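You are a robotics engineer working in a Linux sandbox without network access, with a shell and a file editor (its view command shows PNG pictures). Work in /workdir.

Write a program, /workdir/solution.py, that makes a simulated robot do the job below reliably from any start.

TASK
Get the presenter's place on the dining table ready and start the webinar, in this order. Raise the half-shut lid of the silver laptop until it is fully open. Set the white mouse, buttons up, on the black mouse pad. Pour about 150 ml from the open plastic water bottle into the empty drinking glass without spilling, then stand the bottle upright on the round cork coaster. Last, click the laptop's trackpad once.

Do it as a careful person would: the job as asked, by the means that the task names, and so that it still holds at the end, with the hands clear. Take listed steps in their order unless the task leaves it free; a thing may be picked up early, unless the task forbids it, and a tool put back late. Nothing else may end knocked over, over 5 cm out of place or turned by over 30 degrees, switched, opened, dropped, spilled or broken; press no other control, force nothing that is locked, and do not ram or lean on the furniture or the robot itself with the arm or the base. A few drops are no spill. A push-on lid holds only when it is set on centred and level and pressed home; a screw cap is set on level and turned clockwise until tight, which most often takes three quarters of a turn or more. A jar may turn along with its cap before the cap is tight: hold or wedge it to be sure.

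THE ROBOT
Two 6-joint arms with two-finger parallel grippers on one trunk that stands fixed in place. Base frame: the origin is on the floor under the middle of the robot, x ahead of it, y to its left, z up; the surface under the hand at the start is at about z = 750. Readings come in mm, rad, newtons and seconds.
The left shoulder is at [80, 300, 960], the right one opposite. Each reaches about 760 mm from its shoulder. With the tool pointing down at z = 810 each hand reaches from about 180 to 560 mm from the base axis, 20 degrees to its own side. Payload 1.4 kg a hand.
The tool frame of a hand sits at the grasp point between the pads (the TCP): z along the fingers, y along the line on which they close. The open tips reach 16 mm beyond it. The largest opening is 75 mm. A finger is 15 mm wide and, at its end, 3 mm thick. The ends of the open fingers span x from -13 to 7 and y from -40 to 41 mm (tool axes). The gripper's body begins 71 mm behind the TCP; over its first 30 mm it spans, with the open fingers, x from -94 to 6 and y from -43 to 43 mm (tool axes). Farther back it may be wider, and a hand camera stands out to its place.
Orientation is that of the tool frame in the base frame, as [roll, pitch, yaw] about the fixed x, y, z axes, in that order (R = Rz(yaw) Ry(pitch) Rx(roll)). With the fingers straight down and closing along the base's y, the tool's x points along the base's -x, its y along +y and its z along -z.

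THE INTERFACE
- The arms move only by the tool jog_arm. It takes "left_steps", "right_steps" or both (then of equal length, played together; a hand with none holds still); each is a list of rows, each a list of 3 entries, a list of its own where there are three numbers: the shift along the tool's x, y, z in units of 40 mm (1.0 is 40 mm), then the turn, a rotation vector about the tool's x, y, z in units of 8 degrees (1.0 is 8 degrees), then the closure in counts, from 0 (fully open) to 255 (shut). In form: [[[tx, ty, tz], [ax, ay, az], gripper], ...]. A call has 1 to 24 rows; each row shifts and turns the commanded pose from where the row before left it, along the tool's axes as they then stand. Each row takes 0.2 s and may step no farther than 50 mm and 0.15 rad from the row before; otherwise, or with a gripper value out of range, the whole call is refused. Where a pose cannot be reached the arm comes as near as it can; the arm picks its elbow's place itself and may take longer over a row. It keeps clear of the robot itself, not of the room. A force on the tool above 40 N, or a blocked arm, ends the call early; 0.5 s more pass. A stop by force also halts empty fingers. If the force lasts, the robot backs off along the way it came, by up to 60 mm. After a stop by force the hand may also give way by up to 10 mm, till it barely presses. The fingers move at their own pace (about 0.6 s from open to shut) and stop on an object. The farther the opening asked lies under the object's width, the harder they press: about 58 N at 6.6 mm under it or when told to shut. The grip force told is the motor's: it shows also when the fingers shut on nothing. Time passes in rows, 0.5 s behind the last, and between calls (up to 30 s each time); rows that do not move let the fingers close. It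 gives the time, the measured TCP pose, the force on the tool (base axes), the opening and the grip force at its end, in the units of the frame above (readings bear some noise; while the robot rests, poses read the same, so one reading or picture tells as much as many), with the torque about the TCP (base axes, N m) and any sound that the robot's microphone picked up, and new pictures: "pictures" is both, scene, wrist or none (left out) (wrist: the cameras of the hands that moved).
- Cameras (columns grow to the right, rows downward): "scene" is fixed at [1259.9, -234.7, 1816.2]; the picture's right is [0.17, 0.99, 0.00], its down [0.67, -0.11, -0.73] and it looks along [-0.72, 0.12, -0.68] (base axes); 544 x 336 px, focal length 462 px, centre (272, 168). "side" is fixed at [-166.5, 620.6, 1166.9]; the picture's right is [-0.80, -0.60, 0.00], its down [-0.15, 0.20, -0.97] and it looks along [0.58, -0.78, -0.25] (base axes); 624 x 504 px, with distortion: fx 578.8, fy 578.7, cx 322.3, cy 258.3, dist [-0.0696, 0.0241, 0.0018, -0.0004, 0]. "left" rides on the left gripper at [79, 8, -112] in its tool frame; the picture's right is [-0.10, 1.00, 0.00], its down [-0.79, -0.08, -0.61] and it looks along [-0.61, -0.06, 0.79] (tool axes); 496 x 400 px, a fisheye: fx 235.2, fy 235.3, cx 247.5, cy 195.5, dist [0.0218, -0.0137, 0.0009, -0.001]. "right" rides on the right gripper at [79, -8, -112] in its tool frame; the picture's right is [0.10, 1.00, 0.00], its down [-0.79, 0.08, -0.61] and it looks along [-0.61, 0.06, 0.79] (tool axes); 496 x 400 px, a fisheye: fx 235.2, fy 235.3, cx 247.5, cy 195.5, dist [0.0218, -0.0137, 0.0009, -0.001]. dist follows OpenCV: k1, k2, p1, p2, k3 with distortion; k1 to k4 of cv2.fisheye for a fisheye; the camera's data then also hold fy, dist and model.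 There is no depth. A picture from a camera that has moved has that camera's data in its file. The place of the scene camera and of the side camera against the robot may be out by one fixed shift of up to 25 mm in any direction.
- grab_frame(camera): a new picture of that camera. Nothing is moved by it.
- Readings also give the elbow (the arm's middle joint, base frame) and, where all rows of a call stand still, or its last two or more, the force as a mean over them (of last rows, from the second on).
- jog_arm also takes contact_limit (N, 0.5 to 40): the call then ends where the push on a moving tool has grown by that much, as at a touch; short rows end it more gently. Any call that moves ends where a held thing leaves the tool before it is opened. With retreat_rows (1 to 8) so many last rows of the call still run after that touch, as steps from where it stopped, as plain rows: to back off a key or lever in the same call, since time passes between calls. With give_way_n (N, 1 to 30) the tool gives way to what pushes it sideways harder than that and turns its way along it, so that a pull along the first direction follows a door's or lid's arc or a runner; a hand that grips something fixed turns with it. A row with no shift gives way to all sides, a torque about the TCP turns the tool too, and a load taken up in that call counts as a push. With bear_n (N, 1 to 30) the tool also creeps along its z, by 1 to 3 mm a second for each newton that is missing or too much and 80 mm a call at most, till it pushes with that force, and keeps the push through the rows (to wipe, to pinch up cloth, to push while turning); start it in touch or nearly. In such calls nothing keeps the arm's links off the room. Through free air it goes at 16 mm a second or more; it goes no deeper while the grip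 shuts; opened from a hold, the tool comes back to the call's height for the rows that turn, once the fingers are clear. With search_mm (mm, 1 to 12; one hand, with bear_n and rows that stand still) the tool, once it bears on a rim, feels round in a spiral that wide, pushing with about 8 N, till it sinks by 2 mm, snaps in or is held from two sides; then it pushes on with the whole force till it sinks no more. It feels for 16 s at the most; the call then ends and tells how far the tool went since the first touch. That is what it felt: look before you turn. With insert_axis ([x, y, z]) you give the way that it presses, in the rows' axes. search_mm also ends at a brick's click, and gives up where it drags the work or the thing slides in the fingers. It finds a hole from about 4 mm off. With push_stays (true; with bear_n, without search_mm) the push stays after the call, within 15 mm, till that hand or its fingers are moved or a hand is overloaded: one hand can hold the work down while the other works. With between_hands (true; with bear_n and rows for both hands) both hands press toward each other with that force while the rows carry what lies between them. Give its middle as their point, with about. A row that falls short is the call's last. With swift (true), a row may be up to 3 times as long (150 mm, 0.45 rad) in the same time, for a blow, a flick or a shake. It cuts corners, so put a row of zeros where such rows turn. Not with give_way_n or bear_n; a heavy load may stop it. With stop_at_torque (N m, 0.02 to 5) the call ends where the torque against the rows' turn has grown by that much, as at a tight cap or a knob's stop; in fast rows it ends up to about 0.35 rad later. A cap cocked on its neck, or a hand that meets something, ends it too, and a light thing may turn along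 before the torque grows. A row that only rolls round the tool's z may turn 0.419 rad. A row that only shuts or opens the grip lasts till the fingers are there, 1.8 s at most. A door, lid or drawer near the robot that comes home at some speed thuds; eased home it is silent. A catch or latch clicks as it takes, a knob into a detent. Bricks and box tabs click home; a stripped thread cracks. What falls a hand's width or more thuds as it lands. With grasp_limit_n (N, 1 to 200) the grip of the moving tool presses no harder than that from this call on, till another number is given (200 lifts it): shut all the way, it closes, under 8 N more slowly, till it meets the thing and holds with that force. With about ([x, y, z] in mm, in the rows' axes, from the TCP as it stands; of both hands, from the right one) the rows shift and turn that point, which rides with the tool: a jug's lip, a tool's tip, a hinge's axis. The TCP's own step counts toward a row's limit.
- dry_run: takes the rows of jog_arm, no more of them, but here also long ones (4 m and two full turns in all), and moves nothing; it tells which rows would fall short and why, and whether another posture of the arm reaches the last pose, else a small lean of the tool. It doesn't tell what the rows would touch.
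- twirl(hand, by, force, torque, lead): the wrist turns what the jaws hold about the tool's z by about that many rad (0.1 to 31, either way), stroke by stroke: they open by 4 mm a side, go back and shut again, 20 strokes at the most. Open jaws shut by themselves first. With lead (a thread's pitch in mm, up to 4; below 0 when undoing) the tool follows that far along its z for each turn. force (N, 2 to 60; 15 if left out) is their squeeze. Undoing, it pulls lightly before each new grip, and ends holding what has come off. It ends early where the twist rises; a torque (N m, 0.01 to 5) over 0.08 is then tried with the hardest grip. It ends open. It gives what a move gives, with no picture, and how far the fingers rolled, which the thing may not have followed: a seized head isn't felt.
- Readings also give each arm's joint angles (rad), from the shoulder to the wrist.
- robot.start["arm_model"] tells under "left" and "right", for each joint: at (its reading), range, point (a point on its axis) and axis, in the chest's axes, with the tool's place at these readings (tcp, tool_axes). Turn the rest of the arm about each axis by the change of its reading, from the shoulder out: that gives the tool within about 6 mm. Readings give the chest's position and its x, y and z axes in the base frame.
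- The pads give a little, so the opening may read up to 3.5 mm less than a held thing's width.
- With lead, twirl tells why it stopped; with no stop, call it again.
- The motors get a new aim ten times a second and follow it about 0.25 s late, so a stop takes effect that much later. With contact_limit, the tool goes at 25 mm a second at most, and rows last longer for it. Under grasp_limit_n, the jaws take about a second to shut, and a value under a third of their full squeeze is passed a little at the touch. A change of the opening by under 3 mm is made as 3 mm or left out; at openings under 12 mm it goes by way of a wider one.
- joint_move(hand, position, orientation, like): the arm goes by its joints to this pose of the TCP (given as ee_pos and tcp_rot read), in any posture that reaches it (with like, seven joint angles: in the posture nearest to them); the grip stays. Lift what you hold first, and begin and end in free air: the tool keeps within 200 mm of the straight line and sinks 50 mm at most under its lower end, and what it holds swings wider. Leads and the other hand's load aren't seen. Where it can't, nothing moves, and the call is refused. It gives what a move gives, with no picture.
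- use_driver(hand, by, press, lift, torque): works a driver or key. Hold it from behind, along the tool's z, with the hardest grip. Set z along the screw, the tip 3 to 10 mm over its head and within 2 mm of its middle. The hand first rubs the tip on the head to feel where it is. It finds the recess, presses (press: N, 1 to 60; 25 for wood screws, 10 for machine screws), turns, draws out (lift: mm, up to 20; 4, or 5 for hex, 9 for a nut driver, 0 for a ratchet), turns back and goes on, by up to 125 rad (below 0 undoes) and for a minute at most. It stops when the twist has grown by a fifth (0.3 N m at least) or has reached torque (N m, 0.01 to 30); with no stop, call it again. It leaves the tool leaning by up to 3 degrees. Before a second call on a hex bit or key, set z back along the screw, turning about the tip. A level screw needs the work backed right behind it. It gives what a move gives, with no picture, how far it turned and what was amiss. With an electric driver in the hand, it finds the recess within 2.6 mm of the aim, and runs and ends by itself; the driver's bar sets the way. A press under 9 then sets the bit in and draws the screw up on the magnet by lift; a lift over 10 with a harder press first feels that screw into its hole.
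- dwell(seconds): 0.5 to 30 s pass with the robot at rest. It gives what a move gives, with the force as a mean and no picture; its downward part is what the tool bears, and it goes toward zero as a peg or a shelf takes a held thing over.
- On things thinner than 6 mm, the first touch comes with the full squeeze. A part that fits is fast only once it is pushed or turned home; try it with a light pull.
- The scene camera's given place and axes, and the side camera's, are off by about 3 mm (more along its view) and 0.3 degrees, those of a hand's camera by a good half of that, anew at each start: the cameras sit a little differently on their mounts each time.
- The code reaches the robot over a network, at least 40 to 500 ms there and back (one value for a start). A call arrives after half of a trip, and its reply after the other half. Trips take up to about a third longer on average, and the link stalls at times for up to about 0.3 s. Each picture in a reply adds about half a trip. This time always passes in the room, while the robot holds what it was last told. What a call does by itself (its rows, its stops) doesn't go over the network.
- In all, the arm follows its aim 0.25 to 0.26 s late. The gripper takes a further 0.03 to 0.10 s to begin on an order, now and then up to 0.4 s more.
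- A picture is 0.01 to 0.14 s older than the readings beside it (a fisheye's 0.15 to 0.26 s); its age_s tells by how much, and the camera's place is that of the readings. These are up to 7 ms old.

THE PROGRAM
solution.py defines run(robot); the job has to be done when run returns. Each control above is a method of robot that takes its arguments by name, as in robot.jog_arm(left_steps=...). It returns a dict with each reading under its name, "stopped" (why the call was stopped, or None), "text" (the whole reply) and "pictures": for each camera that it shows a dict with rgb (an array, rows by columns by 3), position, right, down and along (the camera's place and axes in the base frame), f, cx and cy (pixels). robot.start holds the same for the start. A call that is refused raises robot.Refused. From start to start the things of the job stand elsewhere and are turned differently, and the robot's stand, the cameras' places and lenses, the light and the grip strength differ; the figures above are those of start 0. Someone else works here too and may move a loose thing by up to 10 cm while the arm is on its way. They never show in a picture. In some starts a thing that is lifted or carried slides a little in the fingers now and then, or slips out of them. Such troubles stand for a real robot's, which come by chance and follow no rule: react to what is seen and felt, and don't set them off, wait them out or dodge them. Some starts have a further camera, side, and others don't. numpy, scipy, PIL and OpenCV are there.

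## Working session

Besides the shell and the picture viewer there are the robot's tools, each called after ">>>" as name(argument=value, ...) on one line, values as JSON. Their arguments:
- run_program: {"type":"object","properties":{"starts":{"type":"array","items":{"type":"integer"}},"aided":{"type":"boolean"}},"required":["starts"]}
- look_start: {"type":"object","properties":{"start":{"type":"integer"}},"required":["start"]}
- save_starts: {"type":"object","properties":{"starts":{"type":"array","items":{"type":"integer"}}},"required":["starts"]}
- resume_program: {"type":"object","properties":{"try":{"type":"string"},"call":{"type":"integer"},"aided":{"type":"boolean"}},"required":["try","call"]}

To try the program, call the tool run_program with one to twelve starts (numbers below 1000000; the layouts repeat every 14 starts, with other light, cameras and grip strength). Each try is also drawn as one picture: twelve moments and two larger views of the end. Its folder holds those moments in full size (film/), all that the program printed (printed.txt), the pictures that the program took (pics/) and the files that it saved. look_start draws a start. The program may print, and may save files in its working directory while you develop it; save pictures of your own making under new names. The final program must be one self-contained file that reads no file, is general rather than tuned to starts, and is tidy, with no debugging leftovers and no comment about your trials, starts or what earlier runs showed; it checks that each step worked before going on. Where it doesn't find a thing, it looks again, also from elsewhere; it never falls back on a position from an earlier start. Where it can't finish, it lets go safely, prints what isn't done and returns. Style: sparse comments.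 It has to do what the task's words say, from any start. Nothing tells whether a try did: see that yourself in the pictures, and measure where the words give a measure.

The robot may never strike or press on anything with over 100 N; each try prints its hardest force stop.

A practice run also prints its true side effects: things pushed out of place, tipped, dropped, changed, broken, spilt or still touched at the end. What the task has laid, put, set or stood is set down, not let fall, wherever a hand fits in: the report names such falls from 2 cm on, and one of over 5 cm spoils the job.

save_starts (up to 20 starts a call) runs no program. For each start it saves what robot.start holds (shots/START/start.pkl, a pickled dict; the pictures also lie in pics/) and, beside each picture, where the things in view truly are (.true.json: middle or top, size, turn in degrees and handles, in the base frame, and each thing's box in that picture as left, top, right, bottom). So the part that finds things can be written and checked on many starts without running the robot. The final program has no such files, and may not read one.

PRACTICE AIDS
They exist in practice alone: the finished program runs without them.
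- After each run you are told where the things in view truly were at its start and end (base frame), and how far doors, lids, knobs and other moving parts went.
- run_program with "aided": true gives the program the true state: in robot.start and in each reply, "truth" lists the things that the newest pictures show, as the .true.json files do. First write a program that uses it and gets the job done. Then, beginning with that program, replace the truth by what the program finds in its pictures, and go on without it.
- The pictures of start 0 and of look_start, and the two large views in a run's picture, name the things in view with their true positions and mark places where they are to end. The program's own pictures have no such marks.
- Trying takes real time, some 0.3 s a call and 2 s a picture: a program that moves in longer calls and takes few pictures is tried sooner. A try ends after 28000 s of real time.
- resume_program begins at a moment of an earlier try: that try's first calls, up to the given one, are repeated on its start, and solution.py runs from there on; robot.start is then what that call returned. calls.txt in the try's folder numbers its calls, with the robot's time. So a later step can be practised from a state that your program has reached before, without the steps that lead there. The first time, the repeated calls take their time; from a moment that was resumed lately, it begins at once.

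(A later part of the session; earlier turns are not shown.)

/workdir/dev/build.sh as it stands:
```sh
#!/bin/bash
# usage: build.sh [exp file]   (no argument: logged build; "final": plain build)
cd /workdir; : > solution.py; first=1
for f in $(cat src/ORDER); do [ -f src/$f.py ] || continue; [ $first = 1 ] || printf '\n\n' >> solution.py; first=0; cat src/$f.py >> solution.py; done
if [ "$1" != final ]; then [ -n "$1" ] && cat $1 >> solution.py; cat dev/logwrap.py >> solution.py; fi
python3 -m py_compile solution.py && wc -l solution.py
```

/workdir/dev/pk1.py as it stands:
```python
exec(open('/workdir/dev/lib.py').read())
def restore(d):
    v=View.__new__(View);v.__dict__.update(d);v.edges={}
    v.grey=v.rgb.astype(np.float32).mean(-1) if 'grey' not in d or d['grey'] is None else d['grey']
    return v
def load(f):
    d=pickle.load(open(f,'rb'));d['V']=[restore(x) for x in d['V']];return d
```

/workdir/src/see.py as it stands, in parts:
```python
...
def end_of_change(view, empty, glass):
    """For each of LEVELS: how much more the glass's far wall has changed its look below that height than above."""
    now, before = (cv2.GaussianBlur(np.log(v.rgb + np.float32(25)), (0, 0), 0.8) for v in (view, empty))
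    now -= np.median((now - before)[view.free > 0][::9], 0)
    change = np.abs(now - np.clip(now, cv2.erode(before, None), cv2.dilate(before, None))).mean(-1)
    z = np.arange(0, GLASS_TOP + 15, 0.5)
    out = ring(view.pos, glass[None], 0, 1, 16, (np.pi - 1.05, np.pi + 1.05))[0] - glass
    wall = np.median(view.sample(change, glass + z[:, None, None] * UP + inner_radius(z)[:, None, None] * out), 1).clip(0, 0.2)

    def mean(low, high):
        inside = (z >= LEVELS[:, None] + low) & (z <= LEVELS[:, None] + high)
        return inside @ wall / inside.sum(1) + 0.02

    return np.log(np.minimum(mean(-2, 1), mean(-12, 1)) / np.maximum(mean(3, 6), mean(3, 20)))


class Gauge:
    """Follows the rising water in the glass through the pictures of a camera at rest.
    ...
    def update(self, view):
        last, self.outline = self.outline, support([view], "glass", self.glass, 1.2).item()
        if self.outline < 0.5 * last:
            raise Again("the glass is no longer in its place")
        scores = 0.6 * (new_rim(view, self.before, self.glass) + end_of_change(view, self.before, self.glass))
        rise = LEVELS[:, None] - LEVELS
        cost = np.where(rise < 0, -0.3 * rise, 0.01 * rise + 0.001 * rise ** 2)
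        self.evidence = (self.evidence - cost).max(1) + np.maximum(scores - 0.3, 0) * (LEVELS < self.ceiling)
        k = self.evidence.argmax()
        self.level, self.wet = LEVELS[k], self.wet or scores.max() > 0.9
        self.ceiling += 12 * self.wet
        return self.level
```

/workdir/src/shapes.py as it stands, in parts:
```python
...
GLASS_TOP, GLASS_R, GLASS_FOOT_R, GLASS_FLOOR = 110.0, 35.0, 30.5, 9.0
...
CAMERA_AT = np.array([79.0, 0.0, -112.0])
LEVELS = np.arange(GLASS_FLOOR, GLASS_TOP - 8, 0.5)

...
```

```bash
cd /workdir && export OMP_NUM_THREADS=1 OPENBLAS_NUM_THREADS=1 && grep -n "LEVELS" src/*.py | grep -v "^src/see.py" ; python3 - <<'E'
s=open('src/see.py').read()
s=s.replace("self.wet or scores.max() > 0.9","self.wet or scores[LEVELS > GLASS_FLOOR + 4].max() > 0.9").replace("z = np.arange(0, GLASS_TOP + 15, 0.5)","z = np.arange(0, GLASS_TOP, 0.5)")
open('src/see.py','w').write(s)
s=open('src/shapes.py').read()
s=s.replace("LEVELS = np.arange(GLASS_FLOOR, GLASS_TOP - 8, 0.5)","LEVELS = np.arange(GLASS_FLOOR, GLASS_TOP - 28, 0.5)")
open('src/shapes.py','w').write(s)
E
cat > dev/pk9.py <<'E'
exec(open('/workdir/dev/pk1.py').read())
for f in sorted(glob.glob('cache/pk/*.pkl'))[int(sys.argv[1])::2]:
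    d=load(f);V=d['V'];k=os.path.basename(f)[:-6];g=Gauge(V[0],d['glass'],GLASS_FLOOR);T=[];x=''
    for v in V[1:]:
        try: g.update(v)
        except Again: x+=' X%d'%v.call
        T.append((g.level,g.wet))
    T=np.array(T,float);w=int(T[:,1].argmax());print(k[:3],k[9:],x,'dry max',T[:w,0].max(),'wet',T[w:w+4,0],'end',T[-2:,0],'maxrise',np.diff(T[:,0]).max())
E
(python3 dev/pk9.py 0 > /tmp/o1 & python3 dev/pk9.py 1 > /tmp/o2; wait); cat /tmp/o1 /tmp/o2 | sort | awk '{printf "%s\n",$0}' | cut -c1-100
```

```text
src/job.py:2:POUR_LEVEL = np.interp(150, millilitres(LEVELS), LEVELS)
src/shapes.py:12:LEVELS = np.arange(GLASS_FLOOR, GLASS_TOP - 8, 0.5)
026 101  dry max 9.0 wet [15.  22.  31.5 38.5] end [62. 62.] maxrise 9.5
026 102  dry max 9.0 wet [12.5 20.  27.  34. ] end [61.5 61.5] maxrise 7.5
026 103  dry max 9.0 wet [17.  26.5 36.5 41.5] end [61. 61.] maxrise 10.0
026 105  dry max 9.0 wet [16. 26. 35. 40.] end [61.  60.5] maxrise 10.0
026 106  dry max 9.0 wet [9. 9.] end [9. 9.] maxrise 0.0
026 107  dry max 12.0 wet [19.  28.5 38.  42.5] end [63. 63.] maxrise 9.5
026 108  dry max 9.0 wet [12.  20.  30.5 37.5] end [61.5 61.5] maxrise 10.5
026 109  dry max 9.0 wet [15.5 27.5 34.5 40. ] end [61.5 60.5] maxrise 12.0
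027 100  dry max 9.0 wet [14.5 24.  32.  36.5] end [62. 62.] maxrise 9.5
027 104  dry max 9.0 wet [11.  19.5 29.  37. ] end [59.5 60. ] maxrise 9.5
027 106  dry max 9.0 wet [12.  16.  20.5 25. ] end [60.5 60.5] maxrise 7.0
028 110  dry max 9.0 wet [16. 27. 35. 40.] end [61. 60.] maxrise 11.0
028 111  dry max 9.0 wet [13.  17.  23.5 30.5] end [61.5 61. ] maxrise 7.0
028 112  dry max 9.0 wet [16.  26.5 36.  41.5] end [61.5 61.5] maxrise 10.5
028 113  dry max 9.0 wet [14.  22.  31.5 37.5] end [61. 61.] maxrise 9.5
028 114  dry max 9.0 wet [16.  19.  22.5 30.5] end [60. 60.] maxrise 8.0
028 115  dry max 9.0 wet [13.  16.5 19.5 23.5] end [61.5 61.5] maxrise 5.5
028 116  dry max 9.0 wet [12.  17.5 22.  30.5] end [61.5 61.5] maxrise 8.5
028 117  dry max 9.0 wet [13.5 18.  24.5 31.5] end [60.5 60.5] maxrise 7.5
028 118  dry max 9.0 wet [13.5 14.5 23.  32.5] end [61.5 61.5] maxrise 9.5
028 119  dry max 9.0 wet [17.  28.  36.5 42.5] end [60.5 65. ] maxrise 11.0
028 120  dry max 9.0 wet [12.5 17.5 26.5 34.5] end [62.5 63. ] maxrise 9.0
028 121  dry max 9.0 wet [13.  19.5 26.  33.5] end [62. 62.] maxrise 7.5
038 122  dry max 9.0 wet [13.  20.5 28.5 36.5] end [61.5 61. ] maxrise 8.0
038 123  dry max 9.0 wet [16.5 25.  34.  39.5] end [61.  63.5] maxrise 9.0
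038 124  dry max 9.0 wet [12.  17.5 26.5 35. ] end [61.5 62.5] maxrise 9.0
038 125  dry max 9.0 wet [16.  22.5 30.5 38. ] end [61.5 60.5] maxrise 8.0
038 126  dry max 9.0 wet [13.  17.5 26.5 36. ] end [61. 61.] maxrise 9.5
038 127  dry max 9.0 wet [12.  18.  28.5 37.5] end [62.5 62.5] maxrise 10.5
038 128  dry max 9.0 wet [15.5 24.5 33.  40. ] end [61. 61.] maxrise 9.0
038 129  dry max 9.0 wet [17.5 26.5 34.5 39.5] end [61.5 61. ] maxrise 9.0
038 130  dry max 9.0 wet [13.5 13.5 23.5 31.5] end [61.  61.5] maxrise 10.0
038 131  dry max 9.0 wet [15.  25.5 35.5 42. ] end [62.5 63. ] maxrise 10.5
038 132  dry max 9.0 wet [16.5 22.5 29.5 34.5] end [62.5 61.5] maxrise 7.5
038 133  dry max 9.0 wet [10.  15.  19.5 25.5] end [62.5 62.5] maxrise 6.0
039 112  dry max 9.0 wet [18.5 26.  35.  42. ] end [61.5 61.5] maxrise 9.5
039 119  dry max 9.0 wet [14.  20.5 29.5 39.5] end [62. 62.] maxrise 10.0
039 125  dry max 9.0 wet [13.5 20.  28.  35.5] end [62. 62.] maxrise 8.0
039 135  dry max 9.0 wet [14.  21.5 33.  40.5] end [61.5 61.5] maxrise 11.5
039 136  dry max 9.0 wet [12.5 17.5 25.5 32.5] end [60. 61.] maxrise 8.0
039 137  dry max 9.0 wet [13.  20.5 30.5 40. ] end [60.5 61.5] maxrise 10.0
039 138  dry max 9.0 wet [13.  18.  26.5 36. ] end [61. 61.] maxrise 9.5
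039 139  dry max 9.0 wet [20.5 32.5 38.5 43.5] end [61.5 61. ] maxrise 12.0
039 140  dry max 9.0 wet [12.  17.5 26.5 34. ] end [62.  61.5] maxrise 9.0
039 141  dry max 9.0 wet [14.5 22.  29.5 36. ] end [60.5 60.5] maxrise 7.5
039 142  dry max 9.0 wet [14.5 23.5 32.  40.5] end [62.5 62.5] maxrise 9.0
040 134  dry max 9.0 wet [15.5 22.  32.  38.5] end [61. 61.] maxrise 10.0
040 135  dry max 9.0 wet [11.  16.5 25.5 34. ] end [60. 60.] maxrise 9.0
040 136  dry max 9.0 wet [13.  18.5 27.  33.5] end [60.5 60. ] maxrise 8.5
040 140  dry max 10.0 wet [18.  28.5 35.  41.5] end [58.5 58.5] maxrise 10.5
040 143  dry max 9.0 wet [13.  18.5 26.5 34. ] end [60.5 60.5] maxrise 8.0
040 144  dry max 9.0 wet [12.5 16.  19.5 22.5] end [61. 61.] maxrise 6.5
040 145  dry max 9.0 wet [13.  19.5 31.  38.5] end [61.5 61.5] maxrise 11.5
040 146  dry max 9.0 wet [ 9.  12.5 17.  23. ] end [62.5 62. ] maxrise 10.0
041 0  dry max 9.0 wet [15.5 26.5 35.  39. ] end [62.5 62.5] maxrise 11.0
041 10  dry max 9.0 wet [15.5 22.  31.5 40. ] end [60.5 61. ] maxrise 9.5
041 13  dry max 9.0 wet [12.5 17.  26.5 34.5] end [59.5 60. ] maxrise 9.5
041 2  dry max 9.0 wet [13.  16.5 19.5 24.5] end [61.5 62.5] maxrise 6.0
041 8  dry max 10.0 wet [14.5 21.5 31.5 38.5] end [61. 61.] maxrise 10.0
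042 1  dry max 9.0 wet [12.  16.  25.5 34. ] end [58.5 58.5] maxrise 9.5
042 12  dry max 9.0 wet [17.  25.5 34.  40.5] end [61.5 61.5] maxrise 8.5
042 16  dry max 9.0 wet [13.  19.  27.5 37. ] end [57.5 58. ] maxrise 9.5
042 3  dry max 9.0 wet [12.  18.  27.5 36. ] end [61.  60.5] maxrise 9.5
042 6  dry max 9.0 wet [13. 18. 23. 29.] end [61. 61.] maxrise 6.0
043 149  dry max 9.0 wet [12.5 20.5 30.  36. ] end [56.5 59. ] maxrise 9.5
043 151  dry max 9.0 wet [15.5 22.  30.  37. ] end [61. 61.] maxrise 8.0
043 152  dry max 9.5 wet [13. 21. 33. 42.] end [61.5 61.5] maxrise 12.0
043 154  dry max 9.0 wet [13.5 22.5 33.  40.5] end [60.5 60.5] maxrise 10.5
043 155  dry max 9.0 wet [13. 19. 25. 32.] end [60.5 60. ] maxrise 8.5
044 162  dry max 9.0 wet [16.  24.5 32.5 39. ] end [59.5 62. ] maxrise 8.5
044 165  dry max 9.0 wet [12.  20.5 30.5 39. ] end [75. 75.] maxrise 11.5
```

```bash
cd /workdir && dev/build.sh final && mkdir -p bak/045 && cp src/* solution.py bak/045/ 2>/dev/null; ls bak/045
```

```text
1872 solution.py
ORDER
calib.py
cam.py
head.py
job.py
kin.py
plan.py
rig.py
see.py
shapes.py
solution.py
watch.py
world.py
```

>>> run_program(starts=[165,171,172,173,174,175,176,177,178,179,180,181])

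```text
start 165: the program ran to its end; ended at 393 s after 344 calls; force stops 0; side effects: none; picture: runs/045_start165/film.png
truly, at the start (base frame, mm): laptop lid middle [596.0, 61.0, 847.0], turned to 44.8 degrees (shut 0.0, open 105.0); computer mouse middle [288.0, -90.0, 764.0], turned -53.0 degrees; mouse pad middle [324.0, 152.0, 762.0], turned 0.0 degrees; water bottle middle [569.0, -214.0, 856.0], turned 32.0 degrees; drinking glass middle [399.0, -211.0, 805.0], turned 32.0 degrees; cork coaster middle [418.0, -393.0, 753.0], turned 151.0 degrees; trackpad middle [651.0, 159.0, 765.0], slid to -0.0 (shut 0.0, open 1.0); right arrow key middle [506.0, 165.0, 764.0], slid to -0.0 (shut 0.0, open 2.0); down arrow key middle [523.0, 155.0, 764.0], slid to -0.0 (shut 0.0, open 2.0); right shift key middle [507.0, 142.0, 764.0], slid to -0.0 (shut 0.0, open 2.0); enter key middle [493.0, 128.0, 764.0], slid to -0.0 (shut 0.0, open 2.0); backslash key middle [478.0, 115.0, 764.0], slid to -0.0 (shut 0.0, open 2.0); up arrow key middle [539.0, 146.0, 764.0], slid to -0.0 (shut 0.0, open 2.0); lid middle [550.0, -450.0, 756.0], turned 0.0 degrees; right bracket key middle [495.0, 105.0, 764.0], slid to -0.0 (shut 0.0, open 2.0); delete key middle [473.0, 95.0, 764.0], slid to -0.0 (shut 0.0, open 2.0)
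truly, at the end (base frame, mm): laptop lid middle [539.0, -39.0, 869.0], turned to 107.0 degrees (shut 0.0, open 105.0); computer mouse middle [318.0, 135.0, 768.0], turned -75.0 degrees; mouse pad middle [324.0, 152.0, 762.0], turned 0.0 degrees; water bottle middle [420.0, -398.0, 862.0], turned 16.0 degrees; drinking glass middle [399.0, -211.0, 805.0], turned 32.0 degrees; cork coaster middle [418.0, -393.0, 753.0], turned 151.0 degrees; trackpad middle [651.0, 157.0, 766.0], slid to -0.0 (shut 0.0, open 1.0); left mouse button middle [339.0, 156.0, 771.0], slid to -0.0 (shut 0.0, open 1.0); right mouse button middle [347.0, 126.0, 771.0], slid to -0.0 (shut 0.0, open 1.0); right arrow key middle [506.0, 164.0, 765.0], slid to -0.0 (shut 0.0, open 2.0); backslash key middle [477.0, 114.0, 765.0], slid to -0.0 (shut 0.0, open 2.0); enter key middle [493.0, 127.0, 765.0], slid to -0.0 (shut 0.0, open 2.0); right shift key middle [507.0, 141.0, 765.0], slid to -0.0 (shut 0.0, open 2.0); delete key middle [472.0, 95.0, 765.0], slid to -0.0 (shut 0.0, open 2.0); down arrow key middle [523.0, 154.0, 765.0], slid to -0.0 (shut 0.0, open 2.0); right bracket key middle [494.0, 104.0, 765.0], slid to -0.0 (shut 0.0, open 2.0)
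truly, parts that move: laptop lid turns from 0 (shut) to 105 (open) degrees: 44.8 at the start, 44.8 to 107 on the way, 107 at the end; trackpad slides from 0 (shut) to 1 (open) mm: -0 at the start, -0 to 1 on the way, -0 at the end; right arrow key slides from 0 (shut) to 2 (open) mm: -0 at the start, -0 to -0 on the way, -0 at the end; down arrow key slides from 0 (shut) to 2 (open) mm: -0 at the start, -0 to -0 on the way, -0 at the end; right shift key slides from 0 (shut) to 2 (open) mm: -0 at the start, -0 to -0 on the way, -0 at the end; enter key slides from 0 (shut) to 2 (open) mm: -0 at the start, -0 to -0 on the way, -0 at the end; backslash key slides from 0 (shut) to 2 (open) mm: -0 at the start, -0 to -0 on the way, -0 at the end; up arrow key slides from 0 (shut) to 2 (open) mm: -0 at the start, -0 to -0 on the way, -0 at the end
All done, with about 144 ml in the glass.

start 171: the program ran to its end; ended at 401 s after 362 calls; force stops 0; side effects: none; picture: runs/045_start171/film.png
truly, at the start (base frame, mm): laptop lid middle [596.0, 111.0, 846.0], turned to 44.5 degrees (shut 0.0, open 105.0); computer mouse middle [271.0, -9.0, 764.0], turned 160.0 degrees; mouse pad middle [324.0, 202.0, 762.0], turned 0.0 degrees; water bottle middle [470.0, -98.0, 856.0], turned 155.0 degrees; drinking glass middle [464.0, -214.0, 805.0], turned -171.0 degrees; cork coaster middle [412.0, -329.0, 753.0], turned 5.0 degrees; trackpad middle [651.0, 209.0, 765.0], slid to -0.0 (shut 0.0, open 1.0); right shift key middle [507.0, 192.0, 764.0], slid to -0.0 (shut 0.0, open 2.0); enter key middle [493.0, 178.0, 764.0], slid to -0.0 (shut 0.0, open 2.0); backslash key middle [478.0, 165.0, 764.0], slid to -0.0 (shut 0.0, open 2.0);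 delete key middle [473.0, 145.0, 764.0], slid to -0.0 (shut 0.0, open 2.0); right bracket key middle [495.0, 155.0, 764.0], slid to -0.0 (shut 0.0, open 2.0); quote key middle [516.0, 165.0, 764.0], slid to -0.0 (shut 0.0, open 2.0); lid middle [550.0, -400.0, 756.0], turned 0.0 degrees; left bracket key middle [511.0, 146.0, 764.0], slid to -0.0 (shut 0.0, open 2.0); semicolon key middle [533.0, 155.0, 764.0], slid to -0.0 (shut 0.0, open 2.0)
truly, at the end (base frame, mm): laptop lid middle [539.0, 11.0, 869.0], turned to 107.1 degrees (shut 0.0, open 105.0); computer mouse middle [317.0, 186.0, 768.0], turned -74.0 degrees; mouse pad middle [324.0, 202.0, 762.0], turned 0.0 degrees; water bottle middle [416.0, -330.0, 862.0], turned -157.0 degrees; drinking glass middle [464.0, -214.0, 805.0], turned -171.0 degrees; cork coaster middle [412.0, -329.0, 753.0], turned 5.0 degrees; trackpad middle [651.0, 207.0, 766.0], slid to -0.0 (shut 0.0, open 1.0); left mouse button middle [337.0, 208.0, 771.0], slid to -0.0 (shut 0.0, open 1.0); right mouse button middle [346.0, 178.0, 771.0], slid to -0.0 (shut 0.0, open 1.0); backslash key middle [477.0, 164.0, 765.0], slid to -0.0 (shut 0.0, open 2.0); right arrow key middle [506.0, 214.0, 765.0], slid to -0.0 (shut 0.0, open 2.0); enter key middle [493.0, 177.0, 765.0], slid to -0.0 (shut 0.0, open 2.0); power key middle [460.0, 132.0, 765.0], slid to -0.0 (shut 0.0, open 2.0); delete key middle [472.0, 145.0, 765.0], slid to -0.0 (shut 0.0, open 2.0); right shift key middle [507.0, 191.0, 765.0], slid to -0.0 (shut 0.0, open 2.0); right bracket key middle [494.0, 154.0, 765.0], slid to -0.0 (shut 0.0, open 2.0)
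truly, parts that move: laptop lid turns from 0 (shut) to 105 (open) degrees: 44.5 at the start, 44.5 to 107.1 on the way, 107.1 at the end; trackpad slides from 0 (shut) to 1 (open) mm: -0 at the start, -0 to 1 on the way, -0 at the end; right shift key slides from 0 (shut) to 2 (open) mm: -0 at the start, -0 to -0 on the way, -0 at the end; enter key slides from 0 (shut) to 2 (open) mm: -0 at the start, -0 to -0 on the way, -0 at the end; backslash key slides from 0 (shut) to 2 (open) mm: -0 at the start, -0 to -0 on the way, -0 at the end; delete key slides from 0 (shut) to 2 (open) mm: -0 at the start, -0 to -0 on the way, -0 at the end; right bracket key slides from 0 (shut) to 2 (open) mm: -0 at the start, -0 to -0 on the way, -0 at the end; quote key slides from 0 (shut) to 2 (open) mm: -0 at the start, -0 to -0 on the way, -0 at the end
All done, with about 150 ml in the glass.

start 172: the program ran to its end; ended at 516 s after 421 calls; force stops 0; side effects: none; picture: runs/045_start172/film.png
truly, at the start (base frame, mm): laptop lid middle [646.0, 111.0, 847.0], turned to 44.8 degrees (shut 0.0, open 105.0); computer mouse middle [326.0, -26.0, 764.0], turned -59.0 degrees; mouse pad middle [374.0, 202.0, 762.0], turned 0.0 degrees; water bottle middle [532.0, -190.0, 856.0], turned 126.0 degrees; drinking glass middle [340.0, -179.0, 805.0], turned 161.0 degrees; cork coaster middle [349.0, -312.0, 753.0], turned 30.0 degrees; trackpad middle [701.0, 209.0, 765.0], slid to -0.0 (shut 0.0, open 1.0); right arrow key middle [556.0, 215.0, 764.0], slid to -0.0 (shut 0.0, open 2.0); enter key middle [543.0, 178.0, 764.0], slid to -0.0 (shut 0.0, open 2.0); right shift key middle [557.0, 192.0, 764.0], slid to -0.0 (shut 0.0, open 2.0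); delete key middle [523.0, 145.0, 764.0], slid to -0.0 (shut 0.0, open 2.0); lid middle [600.0, -400.0, 756.0], turned 0.0 degrees; right mouse button middle [356.0, -26.0, 767.0], slid to -0.0 (shut 0.0, open 1.0); mouse wheel middle [348.0, -13.0, 768.0], turned to 0.0 degrees (shut 0.0, open 360.0); left mouse button middle [340.0, 1.0, 767.0], slid to -0.0 (shut 0.0, open 1.0); laptop middle [667.0, 149.0, 758.0], turned 151.0 degrees
truly, at the end (base frame, mm): laptop lid middle [588.0, 9.0, 869.0], turned to 107.8 degrees (shut 0.0, open 105.0); computer mouse middle [370.0, 182.0, 768.0], turned -76.0 degrees; mouse pad middle [374.0, 202.0, 762.0], turned 0.0 degrees; water bottle middle [351.0, -312.0, 862.0], turned 127.0 degrees; drinking glass middle [340.0, -179.0, 805.0], turned 161.0 degrees; cork coaster middle [349.0, -312.0, 753.0], turned 30.0 degrees; trackpad middle [701.0, 207.0, 766.0], slid to -0.0 (shut 0.0, open 1.0); left mouse button middle [391.0, 204.0, 771.0], slid to -0.0 (shut 0.0, open 1.0); right mouse button middle [399.0, 174.0, 771.0], slid to -0.0 (shut 0.0, open 1.0); power key middle [510.0, 132.0, 765.0], slid to -0.0 (shut 0.0, open 2.0); right arrow key middle [556.0, 213.0, 765.0], slid to -0.0 (shut 0.0, open 2.0); delete key middle [522.0, 144.0, 765.0], slid to -0.0 (shut 0.0, open 2.0); enter key middle [543.0, 176.0, 765.0], slid to -0.0 (shut 0.0, open 2.0); right shift key middle [557.0, 191.0, 765.0], slid to -0.0 (shut 0.0, open 2.0); right bracket key middle [544.0, 154.0, 765.0], slid to -0.0 (shut 0.0, open 2.0); louder key middle [527.0, 122.0, 765.0], slid to -0.0 (shut 0.0, open 2.0)
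truly, parts that move: laptop lid turns from 0 (shut) to 105 (open) degrees: 44.8 at the start, 44.8 to 107.8 on the way, 107.8 at the end; trackpad slides from 0 (shut) to 1 (open) mm: -0 at the start, -0 to 1 on the way, -0 at the end; right arrow key slides from 0 (shut) to 2 (open) mm: -0 at the start, -0 to -0 on the way, -0 at the end; enter key slides from 0 (shut) to 2 (open) mm: -0 at the start, -0 to -0 on the way, -0 at the end; right shift key slides from 0 (shut) to 2 (open) mm: -0 at the start, -0 to -0 on the way, -0 at the end; delete key slides from 0 (shut) to 2 (open) mm: -0 at the start, -0 to -0 on the way, -0 at the end; right mouse button slides from 0 (shut) to 1 (open) mm: -0 at the start, -0 to -0 on the way, -0 at the end; mouse wheel turns from 0 (shut) to 360 (open) degrees: 0 at the start, 0 to 0 on the way, 0 at the end
Trying anew to pour the water: the bottle has slid in the fingers
All done, with about 154 ml in the glass.

start 173: the program ran to its end; ended at 434 s after 369 calls; force stops 0; side effects: none; picture: runs/045_start173/film.png
truly, at the start (base frame, mm): laptop lid middle [646.0, 111.0, 847.0], turned to 44.8 degrees (shut 0.0, open 105.0); computer mouse middle [334.0, -76.0, 764.0], turned 81.0 degrees; mouse pad middle [374.0, 202.0, 762.0], turned 0.0 degrees; water bottle middle [526.0, -135.0, 856.0], turned -86.0 degrees; drinking glass middle [353.0, -187.0, 805.0], turned -109.0 degrees; cork coaster middle [422.0, -397.0, 753.0], turned 100.0 degrees; trackpad middle [701.0, 209.0, 765.0], slid to -0.0 (shut 0.0, open 1.0); right arrow key middle [556.0, 215.0, 764.0], slid to -0.0 (shut 0.0, open 2.0); delete key middle [523.0, 145.0, 764.0], slid to -0.0 (shut 0.0, open 2.0); down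 arrow key middle [573.0, 205.0, 764.0], slid to -0.0 (shut 0.0, open 2.0); left mouse button middle [306.0, -87.0, 767.0], slid to -0.0 (shut 0.0, open 1.0); lid middle [600.0, -400.0, 756.0], turned 0.0 degrees; mouse wheel middle [309.0, -72.0, 768.0], turned to 0.0 degrees (shut 0.0, open 360.0); right mouse button middle [311.0, -56.0, 767.0], slid to -0.0 (shut 0.0, open 1.0); laptop middle [667.0, 149.0, 758.0], turned 151.0 degrees; slide clicker middle [600.0, -550.0, 759.0], turned 0.0 degrees
truly, at the end (base frame, mm): laptop lid middle [588.0, 9.0, 869.0], turned to 107.8 degrees (shut 0.0, open 105.0); computer mouse middle [366.0, 182.0, 768.0], turned 89.0 degrees; mouse pad middle [374.0, 202.0, 762.0], turned 0.0 degrees; water bottle middle [425.0, -397.0, 862.0], turned -111.0 degrees; drinking glass middle [353.0, -187.0, 805.0], turned -109.0 degrees; cork coaster middle [422.0, -397.0, 753.0], turned 100.0 degrees; trackpad middle [701.0, 207.0, 766.0], slid to -0.0 (shut 0.0, open 1.0); right mouse button middle [340.0, 198.0, 771.0], slid to -0.0 (shut 0.0, open 1.0); left mouse button middle [340.0, 167.0, 771.0], slid to -0.0 (shut 0.0, open 1.0); power key middle [510.0, 132.0, 765.0], slid to -0.0 (shut 0.0, open 2.0); delete key middle [522.0, 144.0, 765.0], slid to -0.0 (shut 0.0, open 2.0); right shift key middle [557.0, 191.0, 765.0], slid to -0.0 (shut 0.0, open 2.0); louder key middle [527.0, 122.0, 765.0], slid to -0.0 (shut 0.0, open 2.0); equals key middle [543.0, 132.0, 765.0], slid to -0.0 (shut 0.0, open 2.0)
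truly, parts that move: laptop lid turns from 0 (shut) to 105 (open) degrees: 44.8 at the start, 44.8 to 107.8 on the way, 107.8 at the end; trackpad slides from 0 (shut) to 1 (open) mm: -0 at the start, -0 to 1 on the way, -0 at the end; right arrow key slides from 0 (shut) to 2 (open) mm: -0 at the start, -0 to -0 on the way, -0 at the end; delete key slides from 0 (shut) to 2 (open) mm: -0 at the start, -0 to -0 on the way, -0 at the end; down arrow key slides from 0 (shut) to 2 (open) mm: -0 at the start, -0 to -0 on the way, -0 at the end; left mouse button slides from 0 (shut) to 1 (open) mm: -0 at the start, -0 to -0 on the way, -0 at the end; mouse wheel turns from 0 (shut) to 360 (open) degrees: 0 at the start, 0 to 0 on the way, 0 at the end; right mouse button slides from 0 (shut) to 1 (open) mm: -0 at the start, -0 to -0 on the way, -0 at the end
All done, with about 153 ml in the glass.

start 174: the program ran to its end; ended at 414 s after 364 calls; force stops 0; side effects: none; picture: runs/045_start174/film.png
truly, at the start (base frame, mm): laptop lid middle [596.0, 61.0, 847.0], turned to 44.8 degrees (shut 0.0, open 105.0); computer mouse middle [275.0, -92.0, 764.0], turned 54.0 degrees; mouse pad middle [324.0, 152.0, 762.0], turned 0.0 degrees; water bottle middle [556.0, -306.0, 856.0], turned 162.0 degrees; drinking glass middle [425.0, -151.0, 805.0], turned -88.0 degrees; cork coaster middle [310.0, -366.0, 753.0], turned -179.0 degrees; trackpad middle [651.0, 159.0, 765.0], slid to -0.0 (shut 0.0, open 1.0); right arrow key middle [506.0, 165.0, 764.0], slid to -0.0 (shut 0.0, open 2.0); down arrow key middle [523.0, 155.0, 764.0], slid to -0.0 (shut 0.0, open 2.0); right shift key middle [507.0, 142.0, 764.0], slid to -0.0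 (shut 0.0, open 2.0); enter key middle [493.0, 128.0, 764.0], slid to -0.0 (shut 0.0, open 2.0); backslash key middle [478.0, 115.0, 764.0], slid to -0.0 (shut 0.0, open 2.0); up arrow key middle [539.0, 146.0, 764.0], slid to -0.0 (shut 0.0, open 2.0); lid middle [550.0, -450.0, 756.0], turned 0.0 degrees; right bracket key middle [495.0, 105.0, 764.0], slid to -0.0 (shut 0.0, open 2.0); delete key middle [473.0, 95.0, 764.0], slid to -0.0 (shut 0.0, open 2.0)
truly, at the end (base frame, mm): laptop lid middle [538.0, -40.0, 869.0], turned to 107.5 degrees (shut 0.0, open 105.0); computer mouse middle [321.0, 136.0, 768.0], turned 105.0 degrees; mouse pad middle [324.0, 152.0, 762.0], turned 0.0 degrees; water bottle middle [309.0, -367.0, 862.0], turned 97.0 degrees; drinking glass middle [425.0, -151.0, 805.0], turned -88.0 degrees; cork coaster middle [310.0, -366.0, 753.0], turned -179.0 degrees; trackpad middle [651.0, 157.0, 766.0], slid to -0.0 (shut 0.0, open 1.0); right mouse button middle [292.0, 144.0, 771.0], slid to -0.0 (shut 0.0, open 1.0); mouse wheel middle [296.0, 129.0, 772.0], turned to 0.0 degrees (shut 0.0, open 360.0); left mouse button middle [300.0, 114.0, 771.0], slid to -0.0 (shut 0.0, open 1.0); right arrow key middle [506.0, 164.0, 765.0], slid to -0.0 (shut 0.0, open 2.0); backslash key middle [477.0, 114.0, 765.0], slid to -0.0 (shut 0.0, open 2.0); enter key middle [493.0, 127.0, 765.0], slid to -0.0 (shut 0.0, open 2.0); right shift key middle [507.0, 141.0, 765.0], slid to -0.0 (shut 0.0, open 2.0); delete key middle [472.0, 94.0, 765.0], slid to -0.0 (shut 0.0, open 2.0); down arrow key middle [523.0, 154.0, 765.0], slid to -0.0 (shut 0.0, open 2.0)
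truly, parts that move: laptop lid turns from 0 (shut) to 105 (open) degrees: 44.8 at the start, 44.8 to 107.5 on the way, 107.5 at the end; trackpad slides from 0 (shut) to 1 (open) mm: -0 at the start, -0 to 1 on the way, -0 at the end; right arrow key slides from 0 (shut) to 2 (open) mm: -0 at the start, -0 to -0 on the way, -0 at the end; down arrow key slides from 0 (shut) to 2 (open) mm: -0 at the start, -0 to -0 on the way, -0 at the end; right shift key slides from 0 (shut) to 2 (open) mm: -0 at the start, -0 to -0 on the way, -0 at the end; enter key slides from 0 (shut) to 2 (open) mm: -0 at the start, -0 to -0 on the way, -0 at the end; backslash key slides from 0 (shut) to 2 (open) mm: -0 at the start, -0 to -0 on the way, -0 at the end; up arrow key slides from 0 (shut) to 2 (open) mm: -0 at the start, -0 to -0 on the way, -0 at the end
All done, with about 150 ml in the glass.

start 175: the program ran to its end; ended at 469 s after 339 calls; force stops 0; side effects: none; picture: runs/045_start175/film.png
truly, at the start (base frame, mm): laptop lid middle [646.0, 161.0, 847.0], turned to 44.8 degrees (shut 0.0, open 105.0); computer mouse middle [383.0, 31.0, 764.0], turned 98.0 degrees; mouse pad middle [374.0, 252.0, 762.0], turned 0.0 degrees; water bottle middle [586.0, -198.0, 856.0], turned -85.0 degrees; drinking glass middle [465.0, -70.0, 805.0], turned 8.0 degrees; cork coaster middle [379.0, -219.0, 753.0], turned 177.0 degrees; trackpad middle [701.0, 259.0, 765.0], slid to -0.0 (shut 0.0, open 1.0); right arrow key middle [556.0, 265.0, 764.0], slid to -0.0 (shut 0.0, open 2.0); enter key middle [543.0, 228.0, 764.0], slid to -0.0 (shut 0.0, open 2.0); right shift key middle [557.0, 242.0, 764.0], slid to -0.0 (shut 0.0, open 2.0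); down arrow key middle [573.0, 255.0, 764.0], slid to -0.0 (shut 0.0, open 2.0); quote key middle [566.0, 215.0, 764.0], slid to -0.0 (shut 0.0, open 2.0); up arrow key middle [589.0, 246.0, 764.0], slid to -0.0 (shut 0.0, open 2.0); slash key middle [584.0, 227.0, 764.0], slid to -0.0 (shut 0.0, open 2.0); lid middle [600.0, -350.0, 756.0], turned 0.0 degrees; left arrow key middle [606.0, 237.0, 764.0], slid to -0.0 (shut 0.0, open 2.0)
truly, at the end (base frame, mm): laptop lid middle [589.0, 61.0, 869.0], turned to 107.1 degrees (shut 0.0, open 105.0); computer mouse middle [367.0, 234.0, 768.0], turned 91.0 degrees; mouse pad middle [374.0, 252.0, 762.0], turned 0.0 degrees; water bottle middle [388.0, -222.0, 862.0], turned -43.0 degrees; drinking glass middle [465.0, -70.0, 805.0], turned 8.0 degrees; cork coaster middle [379.0, -219.0, 753.0], turned 177.0 degrees; trackpad middle [701.0, 257.0, 766.0], slid to -0.0 (shut 0.0, open 1.0); right mouse button middle [341.0, 249.0, 771.0], slid to -0.0 (shut 0.0, open 1.0); left mouse button middle [342.0, 218.0, 771.0], slid to -0.0 (shut 0.0, open 1.0); backslash key middle [527.0, 214.0, 765.0], slid to -0.0 (shut 0.0, open 2.0); delete key middle [522.0, 195.0, 765.0], slid to -0.0 (shut 0.0, open 2.0); enter key middle [543.0, 227.0, 765.0], slid to -0.0 (shut 0.0, open 2.0); right arrow key middle [556.0, 264.0, 765.0], slid to -0.0 (shut 0.0, open 2.0); right bracket key middle [544.0, 204.0, 765.0], slid to -0.0 (shut 0.0, open 2.0); right shift key middle [557.0, 241.0, 765.0], slid to -0.0 (shut 0.0, open 2.0); equals key middle [543.0, 183.0, 765.0], slid to -0.0 (shut 0.0, open 2.0)
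truly, parts that move: laptop lid turns from 0 (shut) to 105 (open) degrees: 44.8 at the start, 44.8 to 107.1 on the way, 107.1 at the end; trackpad slides from 0 (shut) to 1 (open) mm: -0 at the start, -0 to 1 on the way, -0 at the end; right arrow key slides from 0 (shut) to 2 (open) mm: -0 at the start, -0 to -0 on the way, -0 at the end; enter key slides from 0 (shut) to 2 (open) mm: -0 at the start, -0 to -0 on the way, -0 at the end; right shift key slides from 0 (shut) to 2 (open) mm: -0 at the start, -0 to -0 on the way, -0 at the end; down arrow key slides from 0 (shut) to 2 (open) mm: -0 at the start, -0 to -0 on the way, -0 at the end; quote key slides from 0 (shut) to 2 (open) mm: -0 at the start, -0 to -0 on the way, -0 at the end; up arrow key slides from 0 (shut) to 2 (open) mm: -0 at the start, -0 to -0 on the way, -0 at the end
All done, with about 151 ml in the glass.

start 176: the program ran to its end; ended at 460 s after 379 calls; force stops 0; side effects: none; picture: runs/045_start176/film.png
truly, at the start (base frame, mm): laptop lid middle [596.0, 111.0, 847.0], turned to 44.8 degrees (shut 0.0, open 105.0); computer mouse middle [268.0, 0.0, 764.0], turned 167.0 degrees; mouse pad middle [324.0, 202.0, 762.0], turned 0.0 degrees; water bottle middle [574.0, -183.0, 856.0], turned -166.0 degrees; drinking glass middle [406.0, -123.0, 805.0], turned 131.0 degrees; cork coaster middle [384.0, -264.0, 753.0], turned 116.0 degrees; trackpad middle [651.0, 209.0, 765.0], slid to -0.0 (shut 0.0, open 1.0); right arrow key middle [506.0, 215.0, 764.0], slid to -0.0 (shut 0.0, open 2.0); right shift key middle [507.0, 192.0, 764.0], slid to -0.0 (shut 0.0, open 2.0); enter key middle [493.0, 178.0, 764.0], slid to -0.0 (shut 0.0, open 2.0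); down arrow key middle [523.0, 205.0, 764.0], slid to -0.0 (shut 0.0, open 2.0); backslash key middle [478.0, 165.0, 764.0], slid to -0.0 (shut 0.0, open 2.0); delete key middle [473.0, 145.0, 764.0], slid to -0.0 (shut 0.0, open 2.0); right bracket key middle [495.0, 155.0, 764.0], slid to -0.0 (shut 0.0, open 2.0); up arrow key middle [539.0, 196.0, 764.0], slid to -0.0 (shut 0.0, open 2.0); power key middle [460.0, 133.0, 764.0], slid to -0.0 (shut 0.0, open 2.0)
truly, at the end (base frame, mm): laptop lid middle [539.0, 11.0, 869.0], turned to 106.9 degrees (shut 0.0, open 105.0); computer mouse middle [322.0, 183.0, 768.0], turned -75.0 degrees; mouse pad middle [324.0, 202.0, 762.0], turned 0.0 degrees; water bottle middle [383.0, -267.0, 862.0], turned -133.0 degrees; drinking glass middle [406.0, -123.0, 805.0], turned 131.0 degrees; cork coaster middle [384.0, -264.0, 753.0], turned 116.0 degrees; trackpad middle [651.0, 207.0, 766.0], slid to -0.0 (shut 0.0, open 1.0); left mouse button middle [343.0, 204.0, 771.0], slid to -0.0 (shut 0.0, open 1.0); right mouse button middle [351.0, 174.0, 771.0], slid to -0.0 (shut 0.0, open 1.0); backslash key middle [477.0, 164.0, 765.0], slid to -0.0 (shut 0.0, open 2.0); right arrow key middle [506.0, 214.0, 765.0], slid to -0.0 (shut 0.0, open 2.0); enter key middle [493.0, 177.0, 765.0], slid to -0.0 (shut 0.0, open 2.0); delete key middle [472.0, 145.0, 765.0], slid to -0.0 (shut 0.0, open 2.0); right shift key middle [507.0, 191.0, 765.0], slid to -0.0 (shut 0.0, open 2.0); right bracket key middle [494.0, 154.0, 765.0], slid to -0.0 (shut 0.0, open 2.0); down arrow key middle [523.0, 204.0, 765.0], slid to -0.0 (shut 0.0, open 2.0)
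truly, parts that move: laptop lid turns from 0 (shut) to 105 (open) degrees: 44.8 at the start, 44.8 to 106.9 on the way, 106.9 at the end; trackpad slides from 0 (shut) to 1 (open) mm: -0 at the start, -0 to 1 on the way, -0 at the end; right arrow key slides from 0 (shut) to 2 (open) mm: -0 at the start, -0 to -0 on the way, -0 at the end; right shift key slides from 0 (shut) to 2 (open) mm: -0 at the start, -0 to -0 on the way, -0 at the end; enter key slides from 0 (shut) to 2 (open) mm: -0 at the start, -0 to -0 on the way, -0 at the end; down arrow key slides from 0 (shut) to 2 (open) mm: -0 at the start, -0 to -0 on the way, -0 at the end; backslash key slides from 0 (shut) to 2 (open) mm: -0 at the start, -0 to -0 on the way, -0 at the end; delete key slides from 0 (shut) to 2 (open) mm: -0 at the start, -0 to -0 on the way, -0 at the end
Trying anew to pour the water: the glass is out of sight
All done, with about 150 ml in the glass.

start 177: the program ran to its end; ended at 472 s after 349 calls; force stops 0; side effects: none; picture: runs/045_start177/film.png
truly, at the start (base frame, mm): laptop lid middle [696.0, 111.0, 847.0], turned to 44.8 degrees (shut 0.0, open 105.0); computer mouse middle [427.0, -6.0, 764.0], turned -104.0 degrees; mouse pad middle [424.0, 202.0, 762.0], turned 0.0 degrees; water bottle middle [599.0, -141.0, 856.0], turned -99.0 degrees; drinking glass middle [402.0, -96.0, 805.0], turned 88.0 degrees; cork coaster middle [550.0, -287.0, 753.0], turned 76.0 degrees; trackpad middle [751.0, 209.0, 765.0], slid to -0.0 (shut 0.0, open 1.0); right arrow key middle [606.0, 215.0, 764.0], slid to -0.0 (shut 0.0, open 2.0); down arrow key middle [623.0, 205.0, 764.0], slid to -0.0 (shut 0.0, open 2.0); up arrow key middle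 [639.0, 196.0, 764.0], slid to -0.0 (shut 0.0, open 2.0); right mouse button middle [448.0, -27.0, 767.0], slid to -0.0 (shut 0.0, open 1.0); lid middle [650.0, -400.0, 756.0], turned 0.0 degrees; left mouse button middle [456.0, 3.0, 767.0], slid to -0.0 (shut 0.0, open 1.0); laptop middle [717.0, 149.0, 758.0], turned 151.0 degrees; slide clicker middle [650.0, -550.0, 759.0], turned 0.0 degrees; clicker back button middle [656.0, -550.0, 768.0], slid to -0.0 (shut 0.0, open 2.0)
truly, at the end (base frame, mm): laptop lid middle [639.0, 10.0, 869.0], turned to 107.2 degrees (shut 0.0, open 105.0); computer mouse middle [416.0, 181.0, 768.0], turned -89.0 degrees; mouse pad middle [424.0, 202.0, 762.0], turned 0.0 degrees; water bottle middle [551.0, -289.0, 862.0], turned -114.0 degrees; drinking glass middle [402.0, -96.0, 805.0], turned 88.0 degrees; cork coaster middle [550.0, -287.0, 753.0], turned 76.0 degrees; trackpad middle [751.0, 207.0, 766.0], slid to -0.0 (shut 0.0, open 1.0); left mouse button middle [442.0, 197.0, 771.0], slid to -0.0 (shut 0.0, open 1.0); right mouse button middle [442.0, 166.0, 771.0], slid to -0.0 (shut 0.0, open 1.0)
truly, parts that move: laptop lid turns from 0 (shut) to 105 (open) degrees: 44.8 at the start, 44.8 to 107.2 on the way, 107.2 at the end; trackpad slides from 0 (shut) to 1 (open) mm: -0 at the start, -0 to 1 on the way, -0 at the end; right arrow key slides from 0 (shut) to 2 (open) mm: -0 at the start, -0 to -0 on the way, -0 at the end; down arrow key slides from 0 (shut) to 2 (open) mm: -0 at the start, -0 to -0 on the way, -0 at the end; up arrow key slides from 0 (shut) to 2 (open) mm: -0 at the start, -0 to -0 on the way, -0 at the end; right mouse button slides from 0 (shut) to 1 (open) mm: -0 at the start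, -0 to -0 on the way, -0 at the end; left mouse button slides from 0 (shut) to 1 (open) mm: -0 at the start, -0 to -0 on the way, -0 at the end; clicker back button slides from 0 (shut) to 2 (open) mm: -0 at the start, -0 to -0 on the way, -0 at the end
All done, with about 150 ml in the glass.

start 178: the program ran to its end; ended at 513 s after 365 calls; force stops 0; side effects: none; picture: runs/045_start178/film.png
truly, at the start (base frame, mm): laptop lid middle [596.0, 161.0, 847.0], turned to 44.8 degrees (shut 0.0, open 105.0); computer mouse middle [303.0, 6.0, 764.0], turned 23.0 degrees; mouse pad middle [324.0, 252.0, 762.0], turned 0.0 degrees; water bottle middle [543.0, -84.0, 856.0], turned -47.0 degrees; drinking glass middle [306.0, -156.0, 805.0], turned -18.0 degrees; cork coaster middle [447.0, -231.0, 753.0], turned 160.0 degrees; trackpad middle [651.0, 259.0, 765.0], slid to -0.0 (shut 0.0, open 1.0); right arrow key middle [506.0, 265.0, 764.0], slid to -0.0 (shut 0.0, open 2.0); enter key middle [493.0, 228.0, 764.0], slid to -0.0 (shut 0.0, open 2.0); right shift key middle [507.0, 242.0, 764.0], slid to -0.0 (shut 0.0, open 2.0); down arrow key middle [523.0, 255.0, 764.0], slid to -0.0 (shut 0.0, open 2.0); up arrow key middle [539.0, 246.0, 764.0], slid to -0.0 (shut 0.0, open 2.0); slash key middle [534.0, 227.0, 764.0], slid to -0.0 (shut 0.0, open 2.0); lid middle [550.0, -350.0, 756.0], turned 0.0 degrees; left arrow key middle [556.0, 237.0, 764.0], slid to -0.0 (shut 0.0, open 2.0); laptop middle [617.0, 199.0, 758.0], turned 151.0 degrees
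truly, at the end (base frame, mm): laptop lid middle [539.0, 61.0, 869.0], turned to 106.8 degrees (shut 0.0, open 105.0); computer mouse middle [321.0, 232.0, 768.0], turned 45.0 degrees; mouse pad middle [324.0, 252.0, 762.0], turned 0.0 degrees; water bottle middle [446.0, -230.0, 862.0], turned -100.0 degrees; drinking glass middle [306.0, -156.0, 805.0], turned -18.0 degrees; cork coaster middle [447.0, -231.0, 753.0], turned 160.0 degrees; trackpad middle [651.0, 257.0, 766.0], slid to -0.0 (shut 0.0, open 1.0); mouse wheel middle [303.0, 250.0, 772.0], turned to 0.0 degrees (shut 0.0, open 360.0); right mouse button middle [314.0, 261.0, 771.0], slid to -0.0 (shut 0.0, open 1.0); left mouse button middle [291.0, 239.0, 771.0], slid to -0.0 (shut 0.0, open 1.0); delete key middle [472.0, 195.0, 765.0], slid to -0.0 (shut 0.0, open 2.0); enter key middle [493.0, 227.0, 765.0], slid to -0.0 (shut 0.0, open 2.0); right shift key middle [507.0, 241.0, 765.0], slid to -0.0 (shut 0.0, open 2.0); lid middle [550.0, -350.0, 756.0], turned 0.0 degrees; L key middle [549.0, 195.0, 765.0], slid to -0.0 (shut 0.0, open 2.0); menu key middle [573.0, 226.0, 765.0], slid to -0.0 (shut 0.0, open 2.0)
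truly, parts that move: laptop lid turns from 0 (shut) to 105 (open) degrees: 44.8 at the start, 44.8 to 106.8 on the way, 106.8 at the end; trackpad slides from 0 (shut) to 1 (open) mm: -0 at the start, -0 to 1 on the way, -0 at the end; right arrow key slides from 0 (shut) to 2 (open) mm: -0 at the start, -0 to -0 on the way, -0 at the end; enter key slides from 0 (shut) to 2 (open) mm: -0 at the start, -0 to -0 on the way, -0 at the end; right shift key slides from 0 (shut) to 2 (open) mm: -0 at the start, -0 to -0 on the way, -0 at the end; down arrow key slides from 0 (shut) to 2 (open) mm: -0 at the start, -0 to -0 on the way, -0 at the end; up arrow key slides from 0 (shut) to 2 (open) mm: -0 at the start, -0 to -0 on the way, -0 at the end; slash key slides from 0 (shut) to 2 (open) mm: -0 at the start, -0 to -0 on the way, -0 at the end
All done, with about 150 ml in the glass.

start 179: the program ran to its end; ended at 391 s after 345 calls; force stops 0; side effects: none; picture: runs/045_start179/film.png
truly, at the start (base frame, mm): laptop lid middle [596.0, 61.0, 847.0], turned to 44.8 degrees (shut 0.0, open 105.0); computer mouse middle [288.0, -90.0, 764.0], turned -53.0 degrees; mouse pad middle [324.0, 152.0, 762.0], turned 0.0 degrees; water bottle middle [569.0, -214.0, 856.0], turned 32.0 degrees; drinking glass middle [399.0, -211.0, 805.0], turned 32.0 degrees; cork coaster middle [418.0, -393.0, 753.0], turned 151.0 degrees; trackpad middle [651.0, 159.0, 765.0], slid to -0.0 (shut 0.0, open 1.0); right arrow key middle [506.0, 165.0, 764.0], slid to -0.0 (shut 0.0, open 2.0); down arrow key middle [523.0, 155.0, 764.0], slid to -0.0 (shut 0.0, open 2.0); right shift key middle [507.0, 142.0, 764.0], slid to -0.0 (shut 0.0, open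 2.0); enter key middle [493.0, 128.0, 764.0], slid to -0.0 (shut 0.0, open 2.0); backslash key middle [478.0, 115.0, 764.0], slid to -0.0 (shut 0.0, open 2.0); up arrow key middle [539.0, 146.0, 764.0], slid to -0.0 (shut 0.0, open 2.0); right bracket key middle [495.0, 105.0, 764.0], slid to -0.0 (shut 0.0, open 2.0); lid middle [550.0, -450.0, 756.0], turned 0.0 degrees; delete key middle [473.0, 95.0, 764.0], slid to -0.0 (shut 0.0, open 2.0)
truly, at the end (base frame, mm): laptop lid middle [539.0, -40.0, 869.0], turned to 107.4 degrees (shut 0.0, open 105.0); computer mouse middle [317.0, 134.0, 768.0], turned -75.0 degrees; mouse pad middle [324.0, 152.0, 762.0], turned 0.0 degrees; water bottle middle [419.0, -395.0, 862.0], turned 17.0 degrees; drinking glass middle [399.0, -211.0, 805.0], turned 32.0 degrees; cork coaster middle [418.0, -393.0, 753.0], turned 151.0 degrees; trackpad middle [651.0, 157.0, 766.0], slid to -0.0 (shut 0.0, open 1.0); left mouse button middle [337.0, 156.0, 771.0], slid to -0.0 (shut 0.0, open 1.0); right mouse button middle [345.0, 126.0, 771.0], slid to -0.0 (shut 0.0, open 1.0); right arrow key middle [506.0, 164.0, 765.0], slid to -0.0 (shut 0.0, open 2.0); backslash key middle [477.0, 114.0, 765.0], slid to -0.0 (shut 0.0, open 2.0); enter key middle [493.0, 127.0, 765.0], slid to -0.0 (shut 0.0, open 2.0); right shift key middle [507.0, 141.0, 765.0], slid to -0.0 (shut 0.0, open 2.0); delete key middle [472.0, 95.0, 765.0], slid to -0.0 (shut 0.0, open 2.0); down arrow key middle [523.0, 154.0, 765.0], slid to -0.0 (shut 0.0, open 2.0); power key middle [460.0, 82.0, 765.0], slid to -0.0 (shut 0.0, open 2.0)
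truly, parts that move: laptop lid turns from 0 (shut) to 105 (open) degrees: 44.8 at the start, 44.8 to 107.4 on the way, 107.4 at the end; trackpad slides from 0 (shut) to 1 (open) mm: -0 at the start, -0 to 1 on the way, -0 at the end; right arrow key slides from 0 (shut) to 2 (open) mm: -0 at the start, -0 to -0 on the way, -0 at the end; down arrow key slides from 0 (shut) to 2 (open) mm: -0 at the start, -0 to -0 on the way, -0 at the end; right shift key slides from 0 (shut) to 2 (open) mm: -0 at the start, -0 to -0 on the way, -0 at the end; enter key slides from 0 (shut) to 2 (open) mm: -0 at the start, -0 to -0 on the way, -0 at the end; backslash key slides from 0 (shut) to 2 (open) mm: -0 at the start, -0 to -0 on the way, -0 at the end; up arrow key slides from 0 (shut) to 2 (open) mm: -0 at the start, -0 to -0 on the way, -0 at the end
All done, with about 150 ml in the glass.

start 180: the program ran to its end; ended at 394 s after 385 calls; force stops 0; side effects: none; picture: runs/045_start180/film.png
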